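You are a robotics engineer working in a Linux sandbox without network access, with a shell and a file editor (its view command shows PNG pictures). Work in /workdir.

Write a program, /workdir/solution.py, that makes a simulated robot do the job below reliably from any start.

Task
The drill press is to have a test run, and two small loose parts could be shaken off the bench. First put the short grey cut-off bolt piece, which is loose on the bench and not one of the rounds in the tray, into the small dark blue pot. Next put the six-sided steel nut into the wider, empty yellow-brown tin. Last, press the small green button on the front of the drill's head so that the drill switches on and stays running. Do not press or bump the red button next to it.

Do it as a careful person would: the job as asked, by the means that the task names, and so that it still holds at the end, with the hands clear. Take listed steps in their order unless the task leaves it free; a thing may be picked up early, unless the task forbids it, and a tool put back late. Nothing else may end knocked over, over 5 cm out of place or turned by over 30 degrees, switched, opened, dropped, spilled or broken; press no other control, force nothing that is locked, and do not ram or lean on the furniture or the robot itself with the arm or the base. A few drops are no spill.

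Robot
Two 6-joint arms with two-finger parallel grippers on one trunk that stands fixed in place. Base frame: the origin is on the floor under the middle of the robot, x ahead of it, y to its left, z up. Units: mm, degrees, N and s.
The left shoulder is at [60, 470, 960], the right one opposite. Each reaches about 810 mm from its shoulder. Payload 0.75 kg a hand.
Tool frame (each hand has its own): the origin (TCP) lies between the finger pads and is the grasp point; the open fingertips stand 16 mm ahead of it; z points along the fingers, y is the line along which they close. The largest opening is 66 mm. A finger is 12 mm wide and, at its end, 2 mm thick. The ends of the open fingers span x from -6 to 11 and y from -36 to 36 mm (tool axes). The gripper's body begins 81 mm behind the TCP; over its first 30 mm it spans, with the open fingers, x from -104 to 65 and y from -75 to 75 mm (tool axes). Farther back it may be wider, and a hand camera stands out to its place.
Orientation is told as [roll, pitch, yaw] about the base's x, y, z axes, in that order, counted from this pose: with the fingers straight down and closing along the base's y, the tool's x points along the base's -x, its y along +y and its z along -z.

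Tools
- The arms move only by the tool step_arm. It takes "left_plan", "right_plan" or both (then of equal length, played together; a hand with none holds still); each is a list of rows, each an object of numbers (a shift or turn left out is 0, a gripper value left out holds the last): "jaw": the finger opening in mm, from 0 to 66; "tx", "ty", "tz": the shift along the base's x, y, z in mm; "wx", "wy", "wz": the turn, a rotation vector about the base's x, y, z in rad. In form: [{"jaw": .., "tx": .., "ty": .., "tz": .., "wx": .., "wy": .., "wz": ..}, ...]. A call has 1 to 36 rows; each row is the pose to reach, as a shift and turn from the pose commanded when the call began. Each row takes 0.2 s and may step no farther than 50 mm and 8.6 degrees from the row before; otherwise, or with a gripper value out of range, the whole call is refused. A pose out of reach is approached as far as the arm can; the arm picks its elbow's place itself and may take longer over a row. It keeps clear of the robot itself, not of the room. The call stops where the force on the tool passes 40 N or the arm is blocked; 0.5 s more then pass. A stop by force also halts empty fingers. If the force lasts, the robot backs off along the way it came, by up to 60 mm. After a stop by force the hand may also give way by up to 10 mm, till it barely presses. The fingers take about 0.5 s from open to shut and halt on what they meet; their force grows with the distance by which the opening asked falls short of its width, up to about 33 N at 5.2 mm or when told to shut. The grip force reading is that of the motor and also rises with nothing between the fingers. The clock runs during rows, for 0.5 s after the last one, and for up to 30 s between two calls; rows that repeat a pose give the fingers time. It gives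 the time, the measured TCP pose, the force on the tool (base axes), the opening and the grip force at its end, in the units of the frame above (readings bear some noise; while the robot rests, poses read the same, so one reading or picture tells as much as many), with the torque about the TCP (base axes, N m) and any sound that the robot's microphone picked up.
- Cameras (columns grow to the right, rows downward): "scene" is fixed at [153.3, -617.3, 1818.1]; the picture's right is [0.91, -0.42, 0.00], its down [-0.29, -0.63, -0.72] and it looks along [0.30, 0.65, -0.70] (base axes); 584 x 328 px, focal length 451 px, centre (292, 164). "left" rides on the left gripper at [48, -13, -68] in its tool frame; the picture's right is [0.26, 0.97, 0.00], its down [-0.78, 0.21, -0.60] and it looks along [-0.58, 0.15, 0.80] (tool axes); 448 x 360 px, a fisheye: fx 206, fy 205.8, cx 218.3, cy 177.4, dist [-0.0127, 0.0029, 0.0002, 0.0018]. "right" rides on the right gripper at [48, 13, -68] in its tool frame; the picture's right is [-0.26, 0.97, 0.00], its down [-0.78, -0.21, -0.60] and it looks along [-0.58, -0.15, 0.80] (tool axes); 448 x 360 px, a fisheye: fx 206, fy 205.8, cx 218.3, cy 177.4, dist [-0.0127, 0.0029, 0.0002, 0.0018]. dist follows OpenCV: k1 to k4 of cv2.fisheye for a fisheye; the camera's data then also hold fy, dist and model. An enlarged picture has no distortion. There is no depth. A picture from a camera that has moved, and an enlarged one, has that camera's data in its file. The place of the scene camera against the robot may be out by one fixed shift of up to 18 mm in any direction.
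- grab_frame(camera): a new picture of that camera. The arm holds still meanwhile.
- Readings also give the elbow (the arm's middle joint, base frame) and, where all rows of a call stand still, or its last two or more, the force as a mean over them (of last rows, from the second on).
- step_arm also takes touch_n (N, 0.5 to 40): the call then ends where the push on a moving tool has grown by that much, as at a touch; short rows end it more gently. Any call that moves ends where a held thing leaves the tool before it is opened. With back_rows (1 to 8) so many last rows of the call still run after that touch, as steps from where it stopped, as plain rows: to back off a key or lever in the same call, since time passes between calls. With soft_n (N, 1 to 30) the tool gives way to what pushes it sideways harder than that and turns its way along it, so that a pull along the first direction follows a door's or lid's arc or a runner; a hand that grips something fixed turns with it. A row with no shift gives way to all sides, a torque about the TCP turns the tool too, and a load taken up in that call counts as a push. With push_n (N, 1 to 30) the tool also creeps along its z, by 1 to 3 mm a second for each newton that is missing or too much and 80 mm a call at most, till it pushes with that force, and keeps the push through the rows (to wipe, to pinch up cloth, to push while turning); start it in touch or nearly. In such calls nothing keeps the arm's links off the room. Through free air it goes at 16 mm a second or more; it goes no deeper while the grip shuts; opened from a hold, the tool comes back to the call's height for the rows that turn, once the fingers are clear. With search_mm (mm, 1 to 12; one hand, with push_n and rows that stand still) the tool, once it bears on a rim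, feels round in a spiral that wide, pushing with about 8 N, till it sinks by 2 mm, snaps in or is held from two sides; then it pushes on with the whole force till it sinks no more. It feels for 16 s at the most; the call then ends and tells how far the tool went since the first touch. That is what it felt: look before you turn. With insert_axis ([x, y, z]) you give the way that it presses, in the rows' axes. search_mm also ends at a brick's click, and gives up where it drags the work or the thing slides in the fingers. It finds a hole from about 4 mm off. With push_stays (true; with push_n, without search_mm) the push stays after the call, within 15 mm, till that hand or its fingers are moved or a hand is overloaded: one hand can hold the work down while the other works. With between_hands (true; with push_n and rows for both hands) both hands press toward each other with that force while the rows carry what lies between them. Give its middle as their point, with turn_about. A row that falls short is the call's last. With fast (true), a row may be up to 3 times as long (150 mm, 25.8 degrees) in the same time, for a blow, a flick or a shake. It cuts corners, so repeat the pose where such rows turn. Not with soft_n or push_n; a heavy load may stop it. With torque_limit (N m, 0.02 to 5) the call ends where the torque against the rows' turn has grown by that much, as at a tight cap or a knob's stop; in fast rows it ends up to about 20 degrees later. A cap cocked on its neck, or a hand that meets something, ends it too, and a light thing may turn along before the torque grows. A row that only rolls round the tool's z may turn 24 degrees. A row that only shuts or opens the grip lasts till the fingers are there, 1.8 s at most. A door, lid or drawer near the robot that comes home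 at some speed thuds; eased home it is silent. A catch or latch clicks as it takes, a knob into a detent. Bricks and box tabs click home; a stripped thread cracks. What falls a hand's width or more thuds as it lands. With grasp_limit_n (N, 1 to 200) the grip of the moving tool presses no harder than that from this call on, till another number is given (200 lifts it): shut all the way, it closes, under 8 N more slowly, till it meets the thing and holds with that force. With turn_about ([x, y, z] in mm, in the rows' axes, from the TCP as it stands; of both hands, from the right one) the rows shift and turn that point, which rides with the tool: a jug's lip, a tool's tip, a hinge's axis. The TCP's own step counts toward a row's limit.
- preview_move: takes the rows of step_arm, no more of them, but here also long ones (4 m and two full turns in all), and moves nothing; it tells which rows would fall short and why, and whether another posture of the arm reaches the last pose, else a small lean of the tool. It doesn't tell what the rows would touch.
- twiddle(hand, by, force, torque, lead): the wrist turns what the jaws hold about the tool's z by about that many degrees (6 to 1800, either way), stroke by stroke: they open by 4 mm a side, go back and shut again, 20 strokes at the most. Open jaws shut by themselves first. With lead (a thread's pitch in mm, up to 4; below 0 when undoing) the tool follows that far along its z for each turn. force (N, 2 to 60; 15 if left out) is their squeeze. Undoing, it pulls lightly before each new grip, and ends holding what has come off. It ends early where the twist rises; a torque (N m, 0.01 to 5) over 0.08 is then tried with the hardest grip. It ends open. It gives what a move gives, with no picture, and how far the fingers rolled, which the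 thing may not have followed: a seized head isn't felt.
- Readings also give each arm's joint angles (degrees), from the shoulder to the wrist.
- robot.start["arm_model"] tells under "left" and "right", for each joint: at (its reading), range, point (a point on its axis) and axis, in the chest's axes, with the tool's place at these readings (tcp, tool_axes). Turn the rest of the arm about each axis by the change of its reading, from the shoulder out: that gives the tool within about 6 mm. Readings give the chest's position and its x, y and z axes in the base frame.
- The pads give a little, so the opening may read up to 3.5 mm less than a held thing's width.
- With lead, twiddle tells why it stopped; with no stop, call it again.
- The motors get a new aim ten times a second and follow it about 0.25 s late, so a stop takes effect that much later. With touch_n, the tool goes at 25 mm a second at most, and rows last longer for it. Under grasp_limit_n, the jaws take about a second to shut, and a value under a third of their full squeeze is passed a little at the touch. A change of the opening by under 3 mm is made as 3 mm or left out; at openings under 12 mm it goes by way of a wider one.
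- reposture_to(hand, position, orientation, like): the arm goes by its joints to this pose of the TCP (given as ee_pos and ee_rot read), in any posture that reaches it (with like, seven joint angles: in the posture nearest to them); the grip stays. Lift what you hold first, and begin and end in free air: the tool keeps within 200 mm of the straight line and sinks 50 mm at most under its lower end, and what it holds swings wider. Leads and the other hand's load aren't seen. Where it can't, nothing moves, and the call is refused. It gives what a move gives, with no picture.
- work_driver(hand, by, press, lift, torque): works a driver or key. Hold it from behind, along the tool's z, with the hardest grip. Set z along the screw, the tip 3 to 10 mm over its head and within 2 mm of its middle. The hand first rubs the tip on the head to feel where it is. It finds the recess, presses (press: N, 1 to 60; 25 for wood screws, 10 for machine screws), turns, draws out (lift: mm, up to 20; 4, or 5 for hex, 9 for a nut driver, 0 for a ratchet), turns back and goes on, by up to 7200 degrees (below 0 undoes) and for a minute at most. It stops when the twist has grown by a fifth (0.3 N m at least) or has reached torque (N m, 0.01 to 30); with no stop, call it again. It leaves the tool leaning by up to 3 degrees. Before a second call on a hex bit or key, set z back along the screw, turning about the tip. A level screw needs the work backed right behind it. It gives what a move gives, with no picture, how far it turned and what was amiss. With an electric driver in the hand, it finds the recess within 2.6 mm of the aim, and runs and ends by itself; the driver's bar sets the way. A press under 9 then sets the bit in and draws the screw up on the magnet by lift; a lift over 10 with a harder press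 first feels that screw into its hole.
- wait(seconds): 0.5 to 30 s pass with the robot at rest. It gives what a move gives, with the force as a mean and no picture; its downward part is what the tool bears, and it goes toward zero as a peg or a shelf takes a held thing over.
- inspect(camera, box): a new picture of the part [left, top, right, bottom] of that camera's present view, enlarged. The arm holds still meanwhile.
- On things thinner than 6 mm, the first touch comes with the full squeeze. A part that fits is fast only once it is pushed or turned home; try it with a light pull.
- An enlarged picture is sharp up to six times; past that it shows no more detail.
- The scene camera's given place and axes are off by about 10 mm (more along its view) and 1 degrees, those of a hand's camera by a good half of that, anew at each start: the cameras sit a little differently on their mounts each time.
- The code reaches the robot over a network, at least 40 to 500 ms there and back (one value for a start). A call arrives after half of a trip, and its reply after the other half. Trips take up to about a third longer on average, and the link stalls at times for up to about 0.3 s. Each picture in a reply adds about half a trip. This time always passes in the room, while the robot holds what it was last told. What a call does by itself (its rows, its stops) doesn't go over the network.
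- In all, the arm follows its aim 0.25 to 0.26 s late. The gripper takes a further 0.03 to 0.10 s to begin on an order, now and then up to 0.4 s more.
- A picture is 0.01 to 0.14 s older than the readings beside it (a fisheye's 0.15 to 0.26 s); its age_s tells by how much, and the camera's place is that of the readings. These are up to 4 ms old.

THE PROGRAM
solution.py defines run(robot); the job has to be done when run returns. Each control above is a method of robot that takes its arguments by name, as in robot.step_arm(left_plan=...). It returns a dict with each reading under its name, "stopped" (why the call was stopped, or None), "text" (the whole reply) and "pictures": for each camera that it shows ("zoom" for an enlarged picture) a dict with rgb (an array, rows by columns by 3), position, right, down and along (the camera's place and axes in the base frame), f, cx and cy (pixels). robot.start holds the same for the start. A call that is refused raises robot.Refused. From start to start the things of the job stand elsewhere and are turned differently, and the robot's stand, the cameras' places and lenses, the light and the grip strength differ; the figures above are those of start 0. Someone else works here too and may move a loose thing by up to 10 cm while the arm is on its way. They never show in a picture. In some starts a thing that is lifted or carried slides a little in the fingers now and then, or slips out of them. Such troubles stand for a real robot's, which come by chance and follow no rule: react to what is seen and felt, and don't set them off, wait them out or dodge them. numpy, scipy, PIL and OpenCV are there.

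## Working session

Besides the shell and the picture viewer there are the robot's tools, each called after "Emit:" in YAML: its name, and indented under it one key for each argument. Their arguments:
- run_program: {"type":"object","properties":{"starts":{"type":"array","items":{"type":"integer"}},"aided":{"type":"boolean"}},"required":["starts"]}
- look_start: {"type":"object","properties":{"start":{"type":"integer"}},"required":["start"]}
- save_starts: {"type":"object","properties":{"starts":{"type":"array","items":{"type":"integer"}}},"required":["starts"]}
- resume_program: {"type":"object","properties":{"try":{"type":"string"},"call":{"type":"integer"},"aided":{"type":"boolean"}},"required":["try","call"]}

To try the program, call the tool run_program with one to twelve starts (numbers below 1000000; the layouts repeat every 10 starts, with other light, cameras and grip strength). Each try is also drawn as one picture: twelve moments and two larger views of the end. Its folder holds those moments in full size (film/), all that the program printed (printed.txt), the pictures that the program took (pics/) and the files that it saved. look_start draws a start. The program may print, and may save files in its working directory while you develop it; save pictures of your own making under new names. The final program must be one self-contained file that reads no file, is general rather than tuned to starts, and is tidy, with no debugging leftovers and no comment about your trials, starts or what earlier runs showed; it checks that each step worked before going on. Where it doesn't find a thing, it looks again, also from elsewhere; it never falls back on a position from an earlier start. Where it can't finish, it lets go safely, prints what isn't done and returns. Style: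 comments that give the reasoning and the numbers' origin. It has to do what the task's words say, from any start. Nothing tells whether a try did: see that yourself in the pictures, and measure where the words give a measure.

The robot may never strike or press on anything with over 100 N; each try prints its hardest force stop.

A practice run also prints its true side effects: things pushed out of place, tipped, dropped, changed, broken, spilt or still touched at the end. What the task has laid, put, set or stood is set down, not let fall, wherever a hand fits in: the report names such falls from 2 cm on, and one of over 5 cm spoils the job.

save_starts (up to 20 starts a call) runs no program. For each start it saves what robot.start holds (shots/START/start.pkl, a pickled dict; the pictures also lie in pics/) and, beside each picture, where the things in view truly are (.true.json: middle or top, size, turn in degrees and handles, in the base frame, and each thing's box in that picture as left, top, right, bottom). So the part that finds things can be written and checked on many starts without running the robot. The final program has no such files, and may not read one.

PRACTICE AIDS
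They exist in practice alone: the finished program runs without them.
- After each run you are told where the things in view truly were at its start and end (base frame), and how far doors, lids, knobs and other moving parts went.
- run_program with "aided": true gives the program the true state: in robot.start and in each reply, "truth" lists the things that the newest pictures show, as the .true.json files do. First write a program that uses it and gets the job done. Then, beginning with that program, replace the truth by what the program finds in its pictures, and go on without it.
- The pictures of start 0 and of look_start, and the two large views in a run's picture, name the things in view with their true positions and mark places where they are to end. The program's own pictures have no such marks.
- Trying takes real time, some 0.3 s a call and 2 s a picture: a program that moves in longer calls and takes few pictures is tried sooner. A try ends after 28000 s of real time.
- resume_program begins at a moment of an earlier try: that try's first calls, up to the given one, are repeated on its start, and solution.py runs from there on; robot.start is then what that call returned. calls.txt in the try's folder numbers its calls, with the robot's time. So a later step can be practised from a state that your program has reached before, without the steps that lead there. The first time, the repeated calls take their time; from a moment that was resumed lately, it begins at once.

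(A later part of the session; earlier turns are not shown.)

```bash
cd /workdir && cat src/a_head.py src/d_job.py
```

```text
"""Bolt piece into the pot, nut into the tin, then start the drill press.

The scene camera tells roughly where things are. All fine work is steered by the camera on the
hand: the arm's readings are millimetres and degrees out, but that camera is rigid with the
fingers, and the known size of a thing gives its distance. So each approach is a few rounds of
look and move, which also catch a thing that has been moved or lost meanwhile.

Units are mm, degrees and N, in the base frame. A thing's place is the middle of its foot.
"""
import time
from dataclasses import dataclass, replace

import cv2
import numpy as np
from scipy import ndimage
from scipy.spatial.transform import Rotation

UP = np.array([0.0, 0.0, 1.0])
BENCH_Z = 865.0  # Height of the bench top. The arms read it up to 15 mm out.
WORK_AREA = ((230.0, 720.0), (-300.0, 360.0))  # x and y: the bench within reach of the arms.


class Mishap(Exception):
    """Something went otherwise than planned, and the step has to start over."""


class GiveUp(Exception):
    """A step can't be done."""


def unit(v):
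    return v / np.linalg.norm(v, axis=-1, keepdims=True)


def level(angle):
    """Horizontal unit vectors at these angles from the base's x."""
    a = np.radians(angle)
    return np.stack([np.cos(a), np.sin(a), np.zeros_like(a)], axis=-1)


def bearing(v):
    return np.degrees(np.arctan2(v[1], v[0]))


def angle_between(a, b):
    return abs((a - b + 180) % 360 - 180)


def turned(rotation_vector):
    return Rotation.from_rotvec(rotation_vector, degrees=True).as_matrix()


def gap(a, b):
    """Horizontal distance between points."""
    return np.linalg.norm((a - b)[..., :2], axis=-1)


# ---------------------------------------------------------------------------------------------
# Choosing the hand's pose

@dataclass
class Plan:
    """A pose of the fingertips, as an offset from a thing's foot, and how awkward it is."""
    cost: float
    offset: np.ndarray
    turn: np.ndarray

    @property
    def heading(self):
        return bearing(-self.turn[:, 0])


def room_for_hand(tip, turn, jaw, neighbours):
    hand = hand_points(tip, turn, jaw)
    return min([clearance(hand, thing).min() for thing in neighbours], default=np.inf)


def awkwardness(arm, tip, turn, jaw, bench, neighbours):
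    """The cost of a pose for stretching the arm and for coming near to things; inf if it's out."""
    stretch = arm.stretch(tip, turn)
    if stretch > FULL_REACH:
        return np.inf
    room, drill_room = room_for_hand(tip, turn, jaw, neighbours), arm.room_at_drill(tip, turn, jaw)
    # Tools that the program doesn't know lie about, up to 50 mm tall: best keep the body higher.
    headroom = (tip + HAND_BODY @ turn.T)[:, 2].min() - bench
    if min(room, drill_room) < 1.0 or headroom < 20.0:
        return np.inf
    return (0.3 * max(stretch - EASY_REACH, 0.0) + 2.0 * max(12.0 - room, 0.0)
            + 1.0 * max(DRILL_MARGIN - drill_room, 0.0) + 0.4 * max(55.0 - headroom, 0.0))


def repetition(heading, tried):
    """The cost of a heading near those already tried: what spoilt them is likely to spoil it too."""
    return sum(max(10.0 - 0.2 * angle_between(heading, other), 0.0) for other in tried)


def grasp_opening(shape):
    return shape.width + 18.0


def plan_grasp(arm, part, neighbours, tried):
    """The best way for this arm to take a part, or None."""
    shape = part.shape
    outward = bearing(part.foot - arm.shoulder)
    best = None
    for heading, penalty in shape.headings(part.angle):
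        swing = angle_between(heading, outward)
        if swing > 100:
            continue
        penalty += 0.08 * swing + repetition(heading, tried)
        for pitch in range(0, 56, 3):
            for bank in (0,) if swing < 40 else (0, -10, 10, -20, 20):
                turn = hand_turn(heading, pitch, bank)
                # Leaning lowers a corner of the fingertips.
                offset = (shape.grip_height - (fingers(shape.width + 6.0) @ turn.T)[:, 2].min()) * UP
                # Some pitch gives the camera a side view, and the hand's shadow falls behind.
                wish = 6 if shape.low else 20
                # Beyond 35 degrees the camera gets too low to see the part against the bench.
                cost = penalty + 0.25 * abs(pitch - wish) + 0.7 * max(pitch - 35, 0) + 0.6 * abs(bank)
                cost += awkwardness(arm, part.foot + offset, turn, grasp_opening(shape), part.foot[2], neighbours)
                # Nor is a vessel to stand before or behind it, on the line of sight over its top.
                eye = offset + 20.0 * UP + turn @ arm.eye - shape.height * UP
                line = part.foot + shape.height * UP + np.linspace(-shape.height, 45.0, 12)[:, None] * eye / eye[2]
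                cost += sum(max(8.0 - clearance(line, thing).min(), 0.0) for thing in neighbours)
                if cost < (best.cost if best else np.inf):
                    best = Plan(cost, offset, turn)
    return best


@dataclass
class Load:
    """A part in the fingers: how it lay and the hand's pose there, and the opening that frees it."""
    part: Sighting
    tip: np.ndarray
    turn: np.ndarray
    release: float

    @property
    def body(self):
        """Points that span the part, in tool axes. Shutting has centred it between the fingers."""
        body = (self.part.foot + self.part.shape.body(self.part.angle) - self.tip) @ self.turn
        return body - (0.0, body[:, 1].mean(), 0.0)


def plan_release(arm, vessel, load, neighbours, tried):
    """The best way for this arm to lower its load into a vessel, or None. The wedge-shaped
    fingers go as deep as they can with 5.5 mm to spare, so that the part has the least to fall."""
    outward = bearing(vessel.foot - arm.shoulder)
    points = np.vstack([fingers(load.release), load.body])
    falls = np.arange(2.0, 44.0, 2.0)
    best = None
    for swing in (0, -12, 12, -24, 24, -45, 45, -80, 80):
        penalty = 0.05 * abs(swing) + repetition(outward + swing, tried)
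        for pitch in range(0, 67, 3):
            turn = hand_turn(outward + swing, pitch)
            carried = points @ turn.T
            lowest = vessel.shape.floor - carried[:, 2].min()
            for ahead in np.arange(-6.0, 0.6 * vessel.shape.radius, 2.0):
                offsets = ahead * level(outward + swing) + (lowest + falls)[:, None] * UP
                room = clearance(vessel.foot + offsets[:, None] + carried, vessel, hollow=True).min(axis=1)
                # It must fit at every height on the way down, too.
                fits = np.minimum.accumulate(room[::-1])[::-1] >= 5.5
                if not fits.any():
                    continue
                k = fits.argmax()
                cost = penalty + falls[k] + 0.1 * pitch - 0.5 * min(room[k], 8.0)
                if cost < (best.cost if best else np.inf):
                    cost += awkwardness(arm, vessel.foot + offsets[k], turn, load.release, vessel.foot[2], neighbours)
                if cost < (best.cost if best else np.inf):
                    best = Plan(cost, offsets[k], turn)
    return best


# ---------------------------------------------------------------------------------------------
# The job

class Job:
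    def __init__(self, robot):
        self.robot = robot
        self.arms = [Arm(robot, side) for side in ("left", "right")]
        self.arm = self.arms[1]  # The arm at work. The other one waits at home.
        self.known = {}  # The latest sighting of each thing on the bench.
        self.tried = []  # The thing's place and the hand's heading of each try at a grasp or a release.
        self.first_view = self.scene_error = None

    def use(self, arm):
        """The arms share the middle of the bench, so the other one gets out of the way."""
        if arm is not self.arm:
            self.arm.go_home()
            self.arm = arm
        arm.calibrate()

    # Finding things

    def scene_view(self):
        """The work area in the scene camera, four times enlarged and pieced together."""
        self.arm.go_home()  # Out of the picture.
        whole = self.robot.start["pictures"]["scene"]
        height, width = (n // 4 for n in whole["rgb"].shape[:2])
        area = np.stack(np.meshgrid(*(np.linspace(*ends, 30) for ends in WORK_AREA), [BENCH_Z + 20]), axis=-1)
        tiles = np.unique(View(whole).project(area.reshape(-1, 3)) // (width, height), axis=0).astype(int)
        rgb = cv2.resize(whole["rgb"], None, fx=4, fy=4, interpolation=cv2.INTER_CUBIC)
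        for column, row in tiles[((tiles >= 0) & (tiles < 4)).all(axis=1)].tolist():
            left, top = column * width, row * height
            tile = self.robot.inspect(camera="scene", box=[left, top, left + width, top + height])["pictures"]["zoom"]
            part = rgb[4 * top:4 * (top + height), 4 * left:4 * (left + width)]
            part[:] = cv2.resize(tile["rgb"], part.shape[1::-1])
        return View({**whole, "rgb": rgb, **{k: 4 * whole[k] for k in ("f", "cx", "cy")}},
                    0.0 if self.scene_error is None else self.scene_error)

    @staticmethod
    def survey(view, shapes):
        return find(view, shapes, np.append(np.mean(WORK_AREA, axis=1), BENCH_Z), np.ptp(WORK_AREA, axis=1) / 2)

    def take_stock(self):
        """Note roughly where each thing is, before anything can have toppled, and where the drill is."""
        self.first_view = self.scene_view()
        for seen in self.survey(self.first_view, [shapes[0] for shapes in SHAPES.values()]):
            self.known.setdefault(seen.shape.name, seen)
        button = self.find_button()
        for arm in self.arms:
            arm.button = button

    def sight(self, name, place, slack, expected=None):
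        """Look with the hand's camera for a thing within `slack` of a place. Gives it, or None.
        `expected` is the shape that it had there a moment ago."""
        shapes = [expected] if expected else SHAPES[name]
        radius, height = shapes[0].radius, shapes[0].height
        view = self.arm.look(place + height / 2 * UP, slack + 1.2 * max(radius, height / 2) + 8.0)
        sightings = find(view, shapes, place, slack, bool(expected))
        return next((seen for seen in sightings if gap(seen.foot, place) < 1.5 * slack), None)

    def hidden(self, place, arm):
        """Whether a vessel stands before a place for this arm's camera, which looks from the shoulder's side."""
        before = place + 40.0 * level(bearing(arm.shoulder - place))
        return any(gap(before, thing.foot) < thing.shape.radius + 8.0
                   for thing in self.known.values() if isinstance(thing.shape, Vessel))

    def turn_to(self, place, height):
        """Have a hand face a place: the one at work, unless it is too far away or can't see it."""
        if not self.arm.load:
            self.use(min((self.arm, *self.arms),
                         key=lambda arm: (gap(place, arm.shoulder) > 800.0, self.hidden(place, arm))))
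        self.arm.face(np.append(place[:2], BENCH_Z), height)

    def scan(self, name, place):
        """Sightings within 120 mm of a place, which is farther than anyone moves a thing."""
        self.turn_to(place, 150.0)
        quarters = [np.array([place[0] + x, place[1] + y, BENCH_Z]) for x in (-60, 60) for y in (-60, 60)]
        return sorted(filter(None, (self.sight(name, quarter, 65.0) for quarter in quarters)), key=lambda s: -s.score)

    def leads(self, name):
        """Places where a thing may be, the easiest to come by first."""
        last = self.known.pop(name, None)
        if last:
            yield last
            yield from self.scan(name, last.foot)
        if self.arm.load:
            return  # A wider search isn't worth the risk of dropping the load.
        view = self.scene_view()
        anywhere = self.survey(view, SHAPES[name])
        # Less the first view, tools and stains cancel out, and what has come since stands alone.
        view.grey -= self.first_view.grey
        yield from (replace(seen, new=True) for seen in self.survey(view, SHAPES[name])[:2])
        yield from anywhere[:3]
        (near, far), (right, left) = WORK_AREA
        for y in np.linspace(right + 110, left - 110, 3):
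            for x in (near + 110, far - 160):
                yield from self.scan(name, np.array([x, y, BENCH_Z]))

    def locate(self, name):
        """Find a thing and confirm it from close by. Gives it, or None."""
        for number, lead in enumerate(self.leads(name)):
            place = np.append(lead.foot[:2], BENCH_Z)
            self.turn_to(place, 105.0)
            # A degree's error in the scene camera, with its shift, comes to 50 mm on the bench.
            seen = self.sight(name, place, 60.0) or lead.new and self.sight(name, place, 25.0, lead.shape)
            # Where a thing has been moved, something else may pass for it at its old place. So a
            # doubtful first sighting has to stand comparison with those of the next leads.
            if seen and (seen.sure or number > 0):
                if self.scene_error is None:
                    self.scene_error = seen.foot - lead.foot
                    for thing in self.known.values():
                        thing.foot = thing.foot + self.scene_error
                self.known[name] = seen
                self.look_round(name)
                return seen
        return None

    def look_round(self, name):
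        """Place afresh the things that may stand near enough to this one to be in the hand's way.
        One that has left its place may have been put down right beside this one."""
        place = self.known[name].foot
        for other, thing in self.known.items():
            if other != name and gap(thing.foot, place) < 190.0:
                seen = self.sight(other, thing.foot, 40.0, thing.shape) or self.sight(other, place, 80.0)
                self.known[other] = seen or thing

    def track(self, name, slack):
        """Look again at the thing that the hand is closing in on."""
        seen = self.sight(name, self.known[name].foot, slack, self.known[name].shape)
        if seen is None:
            raise Mishap(f"the {name} is no longer where it was")
        self.known[name] = seen
        return seen

    def neighbours(self, *but):
        return [thing for name, thing in self.known.items() if name not in but]

    # Putting a part away

    def tried_at(self, name):
        return [heading for place, heading in self.tried if gap(place, self.known[name].foot) < 25.0]

    def best_grasp(self, arm, name):
        return plan_grasp(arm, self.known[name], self.neighbours(name), self.tried_at(name))

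    def best_release(self, arm, load, into):
        neighbours = self.neighbours(load.part.shape.name, into)
        return plan_release(arm, self.known[into], load, neighbours, self.tried_at(into))

    def choose_arm(self, name, into):
        """Bring in the arm that can best take the part and lower it into the vessel."""
        part, costs = self.known[name], []
        for arm in self.arms:
            grasp = self.best_grasp(arm, name)
            load = grasp and Load(part, part.foot + grasp.offset, grasp.turn, part.shape.width + 4.0)
            release = load and self.best_release(arm, load, into)
            # Changing over has to be worth something.
            costs.append(grasp.cost + release.cost + 3.0 * (arm is not self.arm) if release else np.inf)
        if min(costs) < np.inf:
            self.use(self.arms[np.argmin(costs)])
        return min(costs) < np.inf

    def approach(self, name):
        """Bring the open fingers over the part just located. Gives the plan for taking it."""
        arm, opening = self.arm, grasp_opening(self.known[name].shape)
        for _ in range(2):
            plan = self.best_grasp(arm, name)
            if plan is None:
                raise Mishap(f"the fingers can't get at the {name}")
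            self.tried.append((self.known[name].foot, plan.heading))
            arm.rise()
            arm.travel(self.known[name].foot + plan.offset + 60.0 * UP, plan.turn, 5.0, 12.0, opening)
            goal = self.track(name, 25.0).foot + plan.offset
            # Something may have been put in the way while the hand was coming over.
            self.look_round(name)
            if room_for_hand(goal, plan.turn, opening, self.neighbours(name)) > 6.0:
                break
        return plan

    def grasp(self, name):
        """Close in on the part just located, and shut the fingers on it."""
        arm, plan = self.arm, self.approach(name)
        # Straight down, the hand stays clear of all that its last pose is clear of.
        arm.move(self.known[name].foot + plan.offset + 30.0 * UP, plan.turn, 3.0, 12.0)
        part = self.track(name, 12.0)
        arm.move(part.foot + plan.offset + 12.0 * UP, plan.turn, 2.0, 12.0)
        # Where the fingers and their shadows now spoil the view, the sighting before will do.
        part = self.sight(name, part.foot, 8.0, part.shape) or part
        arm.sink(part.foot + plan.offset, plan.turn)
        part = self.sight(name, part.foot, 6.0, part.shape) or part
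        # The fingers are 11 mm wide, and centre the part between them as they shut.
        if gap(part.foot, arm.tip) > 3.5:
            arm.move(np.append(part.foot[:2], arm.tip[2]), plan.turn, 2.5)
        arm.set_jaw(0.0)
        # The pads give by up to 3.5 mm, and the nut may be caught nearer its corners.
        if not -4.5 < arm.jaw - part.shape.width < 4.0:
            arm.set_jaw(grasp_opening(part.shape))
            raise Mishap(f"the fingers missed the {name}")
        arm.load = Load(part, arm.tip, arm.turn, arm.jaw + 5.0)
        del self.known[name]

    def pick_up(self, name, into):
        """Find the vessel and the part, and take the part. Gives False if it isn't on the bench."""
        if name in self.known and into in self.known:
            self.choose_arm(name, into)
        # Each arm has its own errors, so after a change of arms the looks are taken again.
        for _ in range(2):
            if not self.locate(into):
                raise GiveUp(f"the {into} wasn't found")
            if not self.locate(name):
                return False
            seen_by = self.arm
            if not self.choose_arm(name, into):
                raise Mishap(f"neither arm can bring the {name} into the {into}")
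            if self.arm is seen_by:
                break
        self.grasp(name)
        return True

    def lower_into(self, into):
        """Lower the load into the vessel as far as the fingers fit. Gives False if it is out of reach."""
        arm, vessel = self.arm, self.known[into]
        plan = self.best_release(arm, arm.load, into)
        if plan is None:
            return False
        self.tried.append((vessel.foot, plan.heading))
        # From this height on, the load's lowest point is inside the rim.
        entry = vessel.shape.height - (arm.load.body @ plan.turn.T)[:, 2].min()
        for above, slack, within in ((32.0, 25.0, 5.0), (16.0, 12.0, 2.0), (-3.0, 8.0, 2.0)):
            height = max(entry + above, plan.offset[2])
            arm.travel(vessel.foot + np.append(plan.offset[:2], height), plan.turn, within, 10.0)
            vessel = self.track(into, slack)
        arm.sink(vessel.foot + plan.offset, plan.turn)
        if not self.load_is_inside(into):
            raise Mishap(f"the hand didn't get into the {into}")
        return True

    def load_is_inside(self, into):
        vessel = self.known[into]
        body = self.arm.tip + self.arm.load.body @ self.arm.turn.T
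        return (gap(body.mean(axis=0), vessel.foot) < vessel.shape.radius
                and body[:, 2].min() < vessel.foot[2] + vessel.shape.height)

    def let_go(self):
        """Open the fingers just enough. Where they meet a vessel's wall they would lift the vessel
        by it, so then they shut, come up a little and open again."""
        arm, opening = self.arm, self.arm.load.release
        arm.set_jaw(opening)
        for _ in range(3):
            if arm.jaw > opening - 0.7:
                break
            arm.set_jaw(0.0)
            arm.move(arm.tip + 7.0 * UP, arm.turn, 3.0)
            arm.set_jaw(opening)
        arm.load = None

    def put_back(self):
        """Set the load down where it was taken from, the one place that is known to be free."""
        load = self.arm.load
        self.arm.travel(load.tip + 25.0 * UP, load.turn, 2.0, 15.0)
        self.arm.sink(load.tip, load.turn)
        self.let_go()
        self.known[load.part.shape.name] = load.part

    def stayed_inside(self, name, into):
        """Check, once a part has left the fingers below a vessel's rim, that the vessel still
        stands and that the part hasn't jumped out. Its floor can't be seen from all over the bench."""
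        self.arm.rise()
        vessel = self.locate(into)
        if vessel is None:
            raise GiveUp(f"the {into} no longer stands on the bench")
        stray = self.sight(name, vessel.foot, 70.0)
        if stray and stray.sure and gap(stray.foot, vessel.foot) > vessel.shape.radius:
            print(f"The {name} lies beside the {into}.")
            self.known[name] = stray
        return name not in self.known

    def put_away(self, name, into):
        """Bring a part into its vessel, starting over from where things stand after each mishap."""
        left_over_vessel = False
        for _ in range(10):
            try:
                if self.arm.load:
                    self.locate(into)
                elif not self.pick_up(name, into):
                    if not left_over_vessel:
                        raise GiveUp(f"the {name} wasn't found")
                    print(f"The {name} left the fingers over the {into} and is nowhere else, so it is inside.")
                    return
                left_over_vessel = into in self.known and self.lower_into(into)
                if not left_over_vessel:
                    self.put_back()
                    continue
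                self.let_go()
                if self.stayed_inside(name, into):
                    return
            except Slipped:
                print(f"The {name} slipped out of the fingers.")
                left_over_vessel = into in self.known and gap(self.arm.tip, self.known[into].foot) < 70.0
                inside = left_over_vessel and self.load_is_inside(into)
                guess = Sighting(self.arm.load.part.shape, np.append(self.arm.tip[:2], BENCH_Z), 0.0, 0.0)
                self.arm.load = None
                if inside and self.stayed_inside(name, into):
                    return
                self.known.setdefault(name, guess)
            except Mishap as mishap:
                print(f"Looking again: {mishap}.")
        raise GiveUp(f"ten tries with the {name} failed")

    # Starting the drill

    def find_button(self):
        """Look for the green button from in front of the drill's head, and from other places."""
        arm = self.arms[1]
        self.use(arm)
        arm.rise(TRAVEL_Z + 30.0)
        for y, z in ((-220.0, 1270.0), (-130.0, 1250.0), (-310.0, 1290.0), (-220.0, 1330.0)):
            arm.move(np.array([420.0, y, z]), hand_turn(10.0, 70.0), 15.0, jaw=OPEN)
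            for half in (110.0, 250.0):
                button = find_start_button(arm.look(arm.tip + (240.0, 20.0, 20.0), half))
                if button is not None:
                    return button
        raise GiveUp("the green button wasn't found")

    def press(self, button, stroke):
        """Press the green button till it clicks or the arm is stopped, and draw back. The step
        that meets the button aims at least `stroke` mm beyond its face."""
        arm = self.arm
        # Nearly square to the panel, yet with the wrist bent enough to stay easy to steer.
        turn, ahead = hand_turn(12.0, 86.0), INTO_PANEL
        arm.move(button - 130.0 * ahead, turn, 10.0, jaw=0.0)
        # Every step also goes forward. A joint that is asked to go back sticks while the others
        # move, and that would throw the fingertips off by a centimetre.
        for back in (100.0, 75.0, 55.0, 42.0):
            arm.step(button - back * ahead, turn, 10.0)
            button = find_start_button(arm.look(button - (0.0, 19.0, 0.0), 55.0))
            if button is None:
                raise Mishap("the green button is out of sight")
        # From here on the fingers hide a part of it.
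        for back in (30.0, 20.0, 13.0):
            arm.step(button - back * ahead, turn, 10.0)
        for _ in range(16):
            off = arm.tip - button
            depth = off @ ahead
            # The button is 21 mm across and has 4 mm of travel.
            if np.linalg.norm(off - depth * ahead) > 6.0 or depth > 12.0:
                break
            aim = max(depth + 2.5, stroke) if depth > -2.0 else depth + 2.5
            if arm.step(button + aim * ahead, turn) or "click" in arm.reply.get("heard", ""):
                break
        arm.move(button - 110.0 * ahead, turn, 20.0)

    def drill_runs(self, button):
        """Whether the drill's bit turns: its flutes then change some 250 mm2 from one picture to
        the next, and else next to nothing does."""
        bit = button + (68.0, -14.0, -155.0)  # On the spindle's axis, under the chuck.
        views = [self.arm.look(bit, 70.0)]
        # Pictures at even intervals can fall in step with the spindle and show it at one angle.
        for pause in np.linspace(0.0, 0.12, 8):
            time.sleep(pause)
            views.append(self.arm.look(bit, 70.0))
            if changed_area(*views[-2:], bit) > 40.0:
                return True
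        return False

    def start_drill(self):
        # A stiff button and the joints' friction can add up to the force stop. As that stop acts a
        # quarter of a second late, a deeper stroke in one row gets further: about 5 N for each mm.
        for stroke in (0.0, 7.0, 10.0, 10.0):
            try:
                self.press(self.find_button(), stroke)
                if self.drill_runs(self.find_button()):
                    return
                print("Pressing again: the drill doesn't turn.")
            except Mishap as mishap:
                print(f"Pressing again: {mishap}.")
        raise GiveUp("the drill didn't start")

    def withdraw(self):
        """Set down whatever is still held, and take the hand clear of everything."""
        if self.arm.load:
            try:
                self.put_back()
            except Slipped:
                self.arm.load = None
        self.arm.go_home()


def run(robot):
    job = Job(robot)
    # The drill is only started once the parts that it could shake off the bench are put away.
    steps = [("the bolt piece into the pot", lambda: job.put_away("bolt piece", "pot")),
             ("the nut into the tin", lambda: job.put_away("nut", "tin")),
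             ("starting the drill", job.start_drill)]
    try:
        job.take_stock()
        while steps:
            steps[0][1]()
            print(f"Done: {steps.pop(0)[0]}.")
    except (GiveUp, Mishap, robot.Refused) as trouble:
        print(f"Giving up: {trouble}. Not done: {'; '.join(what for what, _ in steps)}.")
    try:
        job.withdraw()
    except (Mishap, robot.Refused) as trouble:
        print(f"The hand didn't get clear: {trouble}.")
```

```bash
cd /workdir && cat src/c_arm.py
```

```text
# ---------------------------------------------------------------------------------------------
# The hand's shape and reach. Its points are in tool axes, from the middle of the fingertips.

FINGERS_DOWN = np.diag([-1.0, 1.0, -1.0])
TIP = np.array([4.7, 0.0, 16.0])  # From the TCP.
WRIST = np.array([0.0, 0.0, -200.0]) - TIP  # From the arm model: 200 mm behind the TCP.
# Upper arm and forearm span 606 mm. Near that, joint friction reads as a force of over 30 N.
EASY_REACH, FULL_REACH = 570.0, 584.0
OPEN = 66.0
# Camera, finger rail and the housing opposite the camera, from the gripper's data.
HAND_BODY = np.array([(x, y, z) for x, half in ((60, 25), (40, 25), (20, 75), (-25, 75), (-109, 30))
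                      for y in (-half, -half / 2, 0, half / 2, half) for z in (-86, -125)], float)
# The tallest thing among the parts is the pot (50 mm), and the arm can sag by 25 mm on its way.
TRAVEL_Z = BENCH_Z + 95.0
DRILL_MARGIN = 28.0  # The drill's place is seen up to 18 mm out, and the hand's is read up to 10 mm out.


def finger(side, jaw, back, margin=0.0):
    """A finger's four edges at these distances behind its tip: a wedge, 10.7 mm wide at the tip,
    with the tapers that the cameras show. Index: edge (two outer, two inner), distance, axis."""
    near, far = 5.35 + margin + 0.18 * back, -5.35 - margin - 0.42 * back
    inner = side * (jaw / 2 - margin + 0.12 * back)
    outer = side * (jaw / 2 + margin + 0.5 + 0.47 * np.minimum(back, 52.0))
    return np.array([np.stack([x, y, margin - back], axis=-1) for y in (outer, inner) for x in (near, far)])


def fingers(jaw):
    return np.vstack([finger(side, jaw, np.arange(0.0, 72.0, 3.0)).reshape(-1, 3) for side in (-1, 1)])


def fingertip_outline(jaw):
    """The outline of the open fingers' ends, as the hand's camera sees them."""
    pieces = []
    for side in (-1, 1):
        edges = finger(side, jaw, np.linspace(0.0, 16.0, 9))
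        for line in (edges[0, :0:-1], np.linspace(edges[2, 0], edges[3, 0], 10)[1:-1], edges[3, 1:]):
            pieces.append((line, side * unit(np.gradient(line, axis=0)), DARKER_INSIDE))
    return lambda eye: joined(*pieces)


def find_fingertips(view, tip, turn, jaw):
    """Where the open fingertips seem to be in a view from their own camera, and the fit's match."""
    outline = fingertip_outline(jaw)
    offsets, _, across, _ = view.trace(outline, tip, turn)
    # The mount is off by some 6 mm, so a coarse search goes well beyond twice that.
    tips = tip + np.mgrid[-16:17:2, -16:17:2, -20:21:2].reshape(3, -1).T @ turn.T
    pixels = view.project(tips[:, None] + offsets)
    outside, inside = (view.sample(view.light, pixels + d * view.scale(tip) * across) for d in (1.5, -1.5))
    tip = tips[np.clip(np.nan_to_num(outside - inside), 0.0, 0.6).mean(axis=1).argmax()]
    tip, _, match = fit_outline(view, outline, tip, turn, (5, 5, 5, 1, 1, 1), (2.5, 2.0, 1.5, 1.0, 1.0, 1.0))
    return tip, match


def hand_turn(heading, pitch, bank=0.0):
    """Tool axes with the fingers pitched from straight down toward `heading`, then banked
    sideways. The fingers close across the heading, and the camera is on the side behind."""
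    return Rotation.from_euler("ZXY", [heading, bank, -pitch], degrees=True).as_matrix() @ FINGERS_DOWN


def clearance(points, thing, hollow=False):
    """Each point's distance from a thing taken as an upright cylinder, or from its wall alone."""
    beside = gap(points, thing.foot) - thing.shape.radius
    above = np.maximum(points[..., 2] - thing.foot[2] - thing.shape.height, 0.0)
    return np.hypot(np.maximum(-beside - 1.0 if hollow else beside, 0.0), above)


def hand_points(tip, turn, jaw):
    return tip + np.vstack([HAND_BODY, fingers(jaw)]) @ turn.T


def table_clearance(points, button):
    """Each point's distance from the drill's table, given the place of the drill's green button.

    The table is 150 mm wide and swung out over the bench by 45 degrees, with its top 135 mm up.
    The hand comes from above, so all that is under the table counts as part of it."""
    ahead, aside = level(np.array([135.0, 45.0])) @ (points - button - (44.0, 150.0, 0.0)).T  # From its front edge.
    return np.linalg.norm(np.maximum([ahead, np.abs(aside) - 75.0, points[:, 2] - BENCH_Z - 135.0], 0.0), axis=0)


class Slipped(Mishap):
    """The fingers have lost their load."""


class Arm:
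    """One arm with its camera. `tip` and `turn` are the fingertips' place and axes as last read."""

    def __init__(self, robot, side):
        self.robot, self.side = robot, side
        start = robot.start
        self.shoulder = np.add(start["chest position"], start["arm_model"][side]["point"][1])
        self.note(start)
        self.home = self.tip, self.turn
        self.lens = start["pictures"][side]
        self.eye = (self.lens["position"] - self.tip) @ self.turn
        self.camera_axes = np.array([self.lens[k] for k in ("right", "down", "along")]) @ self.turn
        self.mount_error = None
        self.load = None
        self.button = None  # Tells where the drill stands, once it has been seen.

    def note(self, reply):
        self.reply = reply
        self.turn = Rotation.from_euler("xyz", reply[self.side + "_ee_rot"], degrees=True).as_matrix() @ FINGERS_DOWN
        self.tip = reply[self.side + "_ee_pos"] + self.turn @ TIP
        self.jaw = reply[self.side + "_gripper_width"]

    def stretch(self, tip, turn):
        return np.linalg.norm(tip + turn @ WRIST - self.shoulder, axis=-1)

    def room_at_drill(self, tip, turn, jaw):
        return np.inf if self.button is None else table_clearance(hand_points(tip, turn, jaw), self.button).min()

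    def within_reach(self, tip, turn):
        """`turn`, leant outward no more than it takes to reach `tip`."""
        axis = np.cross(level(bearing(tip - self.shoulder)), UP)
        turns = [turned(axis * lean) @ turn for lean in range(60)]
        return min(turns, key=lambda leant: max(self.stretch(tip, leant), FULL_REACH))

    def step(self, tip, turn, pace=30.0, jaw=None):
        """One straight move at `pace` mm a row. Gives why it was stopped, or None.

        Rows count from the last command, so asking for the way from the measured pose keeps the
        sag that the arm has now out of the result."""
        shift = (tip - turn @ TIP) - (self.tip - self.turn @ TIP)
        twist = Rotation.from_matrix(turn @ self.turn.T).as_rotvec()
        count = int(np.clip(np.ceil(max(np.linalg.norm(shift) / pace, np.linalg.norm(twist) / 0.11)), 1, 34))
        rows = [dict(zip(("tx", "ty", "tz", "wx", "wy", "wz"), (np.append(shift, twist) * k / count).tolist()))
                for k in [*range(1, count + 1), count]]
        if jaw is not None:
            rows[0]["jaw"] = float(jaw)
        self.note(self.robot.step_arm(**{self.side + "_plan": rows}))
        # Even by its faces the nut keeps the fingers 6 mm apart.
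        if self.load and self.jaw < 3.0:
            raise Slipped("the fingers are empty")
        return self.reply["stopped"]

    def move(self, tip, turn, within=6.0, pace=30.0, jaw=None):
        """Move, then ask again for what is missing: friction holds a joint up to 2 degrees, or
        25 mm, off its command. Each mm asked in vain presses with 1 to 4 N, so that is limited."""
        stops, asked = 0, 0.0
        for _ in range(13):
            stops += bool(self.step(tip, turn, pace, jaw))
            # Friction alone can pass for a force once; a second stop is an obstacle.
            if stops > 1:
                raise Mishap(f"the {self.side} arm was stopped on its way")
            missing = np.linalg.norm(tip - self.tip)
            if missing < within or asked > 35.0:
                return
            asked, pace = asked + min(missing, 10.0), min(pace, 15.0)

    def sink(self, tip, turn):
        """Go down to `tip` in small steps, or till the hand comes to rest on something."""
        for _ in range(24):
            height = self.tip[2]
            stopped = self.step(np.append(tip[:2], max(tip[2], height - 4.0)), turn)
            # In free air, friction reads as up to 9 N upward.
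            resting = height - self.tip[2] < 1.0 and self.reply[self.side + "_force"][2] > 10.0
            if stopped or resting or self.tip[2] - tip[2] < 1.5:
                break
        # A joint that has stuck lets go with a jerk, which can carry the hand too far.
        tip = np.append(tip[:2], max(tip[2], self.tip[2]))
        if np.linalg.norm(tip - self.tip) > 2.5:
            self.move(tip, turn, 2.5)

    def rise(self, height=TRAVEL_Z):
        if self.tip[2] < height - 6.0:
            tip = np.append(self.tip[:2], height)
            self.move(tip, self.within_reach(tip, self.turn), pace=15.0)

    def skirt_drill(self, tip, turn, jaw=None):
        """Where the straight way to a pose passes close by the drill's table, go round its corner.
        That points at the robot, so drawing the hand back along x always leads away from it."""
        twist = Rotation.from_matrix(turn @ self.turn.T).as_rotvec(degrees=True)
        way = [(self.tip + (tip - self.tip) * k, turned(twist * k) @ self.turn) for k in np.linspace(0.0, 1.0, 12)]
        if min(self.room_at_drill(*pose, max(self.jaw, jaw or 0.0)) for pose in way) < DRILL_MARGIN:
            self.move(way[0][0] - (70.0, 0.0, 0.0), way[0][1], 15.0)
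            self.move(tip - (70.0, 0.0, 0.0), turn, 8.0, jaw=jaw)

    def travel(self, tip, turn, within=6.0, pace=30.0, jaw=None):
        """Move to a place among the things on the bench: over them, unless it is close by."""
        if gap(tip, self.tip) > 25.0:
            self.rise()
            self.skirt_drill(np.append(tip[:2], max(tip[2], TRAVEL_Z)), turn, jaw)
            if tip[2] < TRAVEL_Z:
                over = np.append(tip[:2], TRAVEL_Z)
                self.move(over, self.within_reach(over, turn), within=12.0, jaw=jaw)
        self.move(tip, self.within_reach(tip, turn), within, pace, jaw)

    def face(self, place, height):
        """Point the fingers at a place on the bench from this height, for the camera to see it."""
        outward = bearing(place - self.shoulder)
        for pitch in range(12, 63, 5):
            turn = hand_turn(outward, pitch)
            tip = place - height / np.cos(np.radians(pitch)) * turn[:, 2]
            if self.stretch(tip, turn) < EASY_REACH and self.room_at_drill(tip, turn, OPEN) > DRILL_MARGIN:
                break
        self.travel(tip, turn, within=12.0, jaw=None if self.load else OPEN)

    def go_home(self):
        if np.linalg.norm(self.tip - self.home[0]) > 40.0:
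            self.rise(TRAVEL_Z + 30.0)
            self.skirt_drill(*self.home)
            self.move(*self.home, within=25.0)

    def set_jaw(self, jaw):
        self.note(self.robot.step_arm(**{self.side + "_plan": [{"jaw": float(jaw)}] * 2}))

    def picture(self, point, half):
        """An enlarged picture of what lies within `half` mm of a point."""
        eye = self.eye if self.mount_error is None else self.eye + self.mount_error
        x, y, z = self.camera_axes @ ((point - self.tip) @ self.turn - eye)
        # In a fisheye a pixel's distance from the centre is, near enough, f times the angle.
        off = np.hypot(x, y) + 1e-6
        pixel = (self.lens["cx"], self.lens["cy"]) + self.lens["f"] * np.arctan2(off, z) / off * np.array([x, y])
        size = np.array(self.lens["rgb"].shape[1::-1])
        # Six times is the sharpest enlargement; a very wide box comes out stretched at its rim.
        side = np.clip(self.lens["f"] * np.arctan2(half, np.hypot(off, z)), size[0] / 12, 0.36 * size[1])
        pixel = np.clip(pixel, side, size - side)
        box = np.append(pixel - side, pixel + side).astype(int).tolist()
        picture = self.robot.inspect(camera=self.side, box=box)["pictures"]["zoom"]
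        # The picture's own data are steadier and newer than the last reading of the pose.
        turn = np.array([picture[k] for k in ("right", "down", "along")]).T @ self.camera_axes
        self.turn = Rotation.from_matrix(turn).as_matrix()
        self.tip = picture["position"] - self.turn @ self.eye
        return picture

    def look(self, point, half):
        """A view from where the camera truly sits, without what the fingers hide."""
        view = View(self.picture(point, half), self.turn @ self.mount_error)
        for side in (-1, 1):
            view.blank(self.tip + finger(side, self.jaw, np.array([0.0, 50.0]), 1.2).reshape(-1, 3) @ self.turn.T)
        return view

    def calibrate(self):
        """Find how the camera sits against the fingers, from their dark ends before the bench."""
        for x, heading in ((400.0, 45.0), (370.0, 20.0), (340.0, 60.0)):
            if self.mount_error is not None:
                return
            side = np.sign(self.shoulder[1])
            self.travel(np.array([x, 110.0 * side, BENCH_Z + 150.0]), hand_turn(-side * heading, 0.0), 20.0, jaw=OPEN)
            view = View(self.picture(self.tip - 8.0 * self.turn[:, 2], 65.0))
            tip, match = find_fingertips(view, self.tip, self.turn, self.jaw)
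            if match > 0.7:
                # The fingers touch things 3 mm ahead of where this fit puts their ends.
                self.mount_error = (self.tip - tip) @ self.turn - (0.0, 0.0, 3.0)
        if self.mount_error is None:
            raise GiveUp(f"the {self.side} camera doesn't show its fingers clearly")
```

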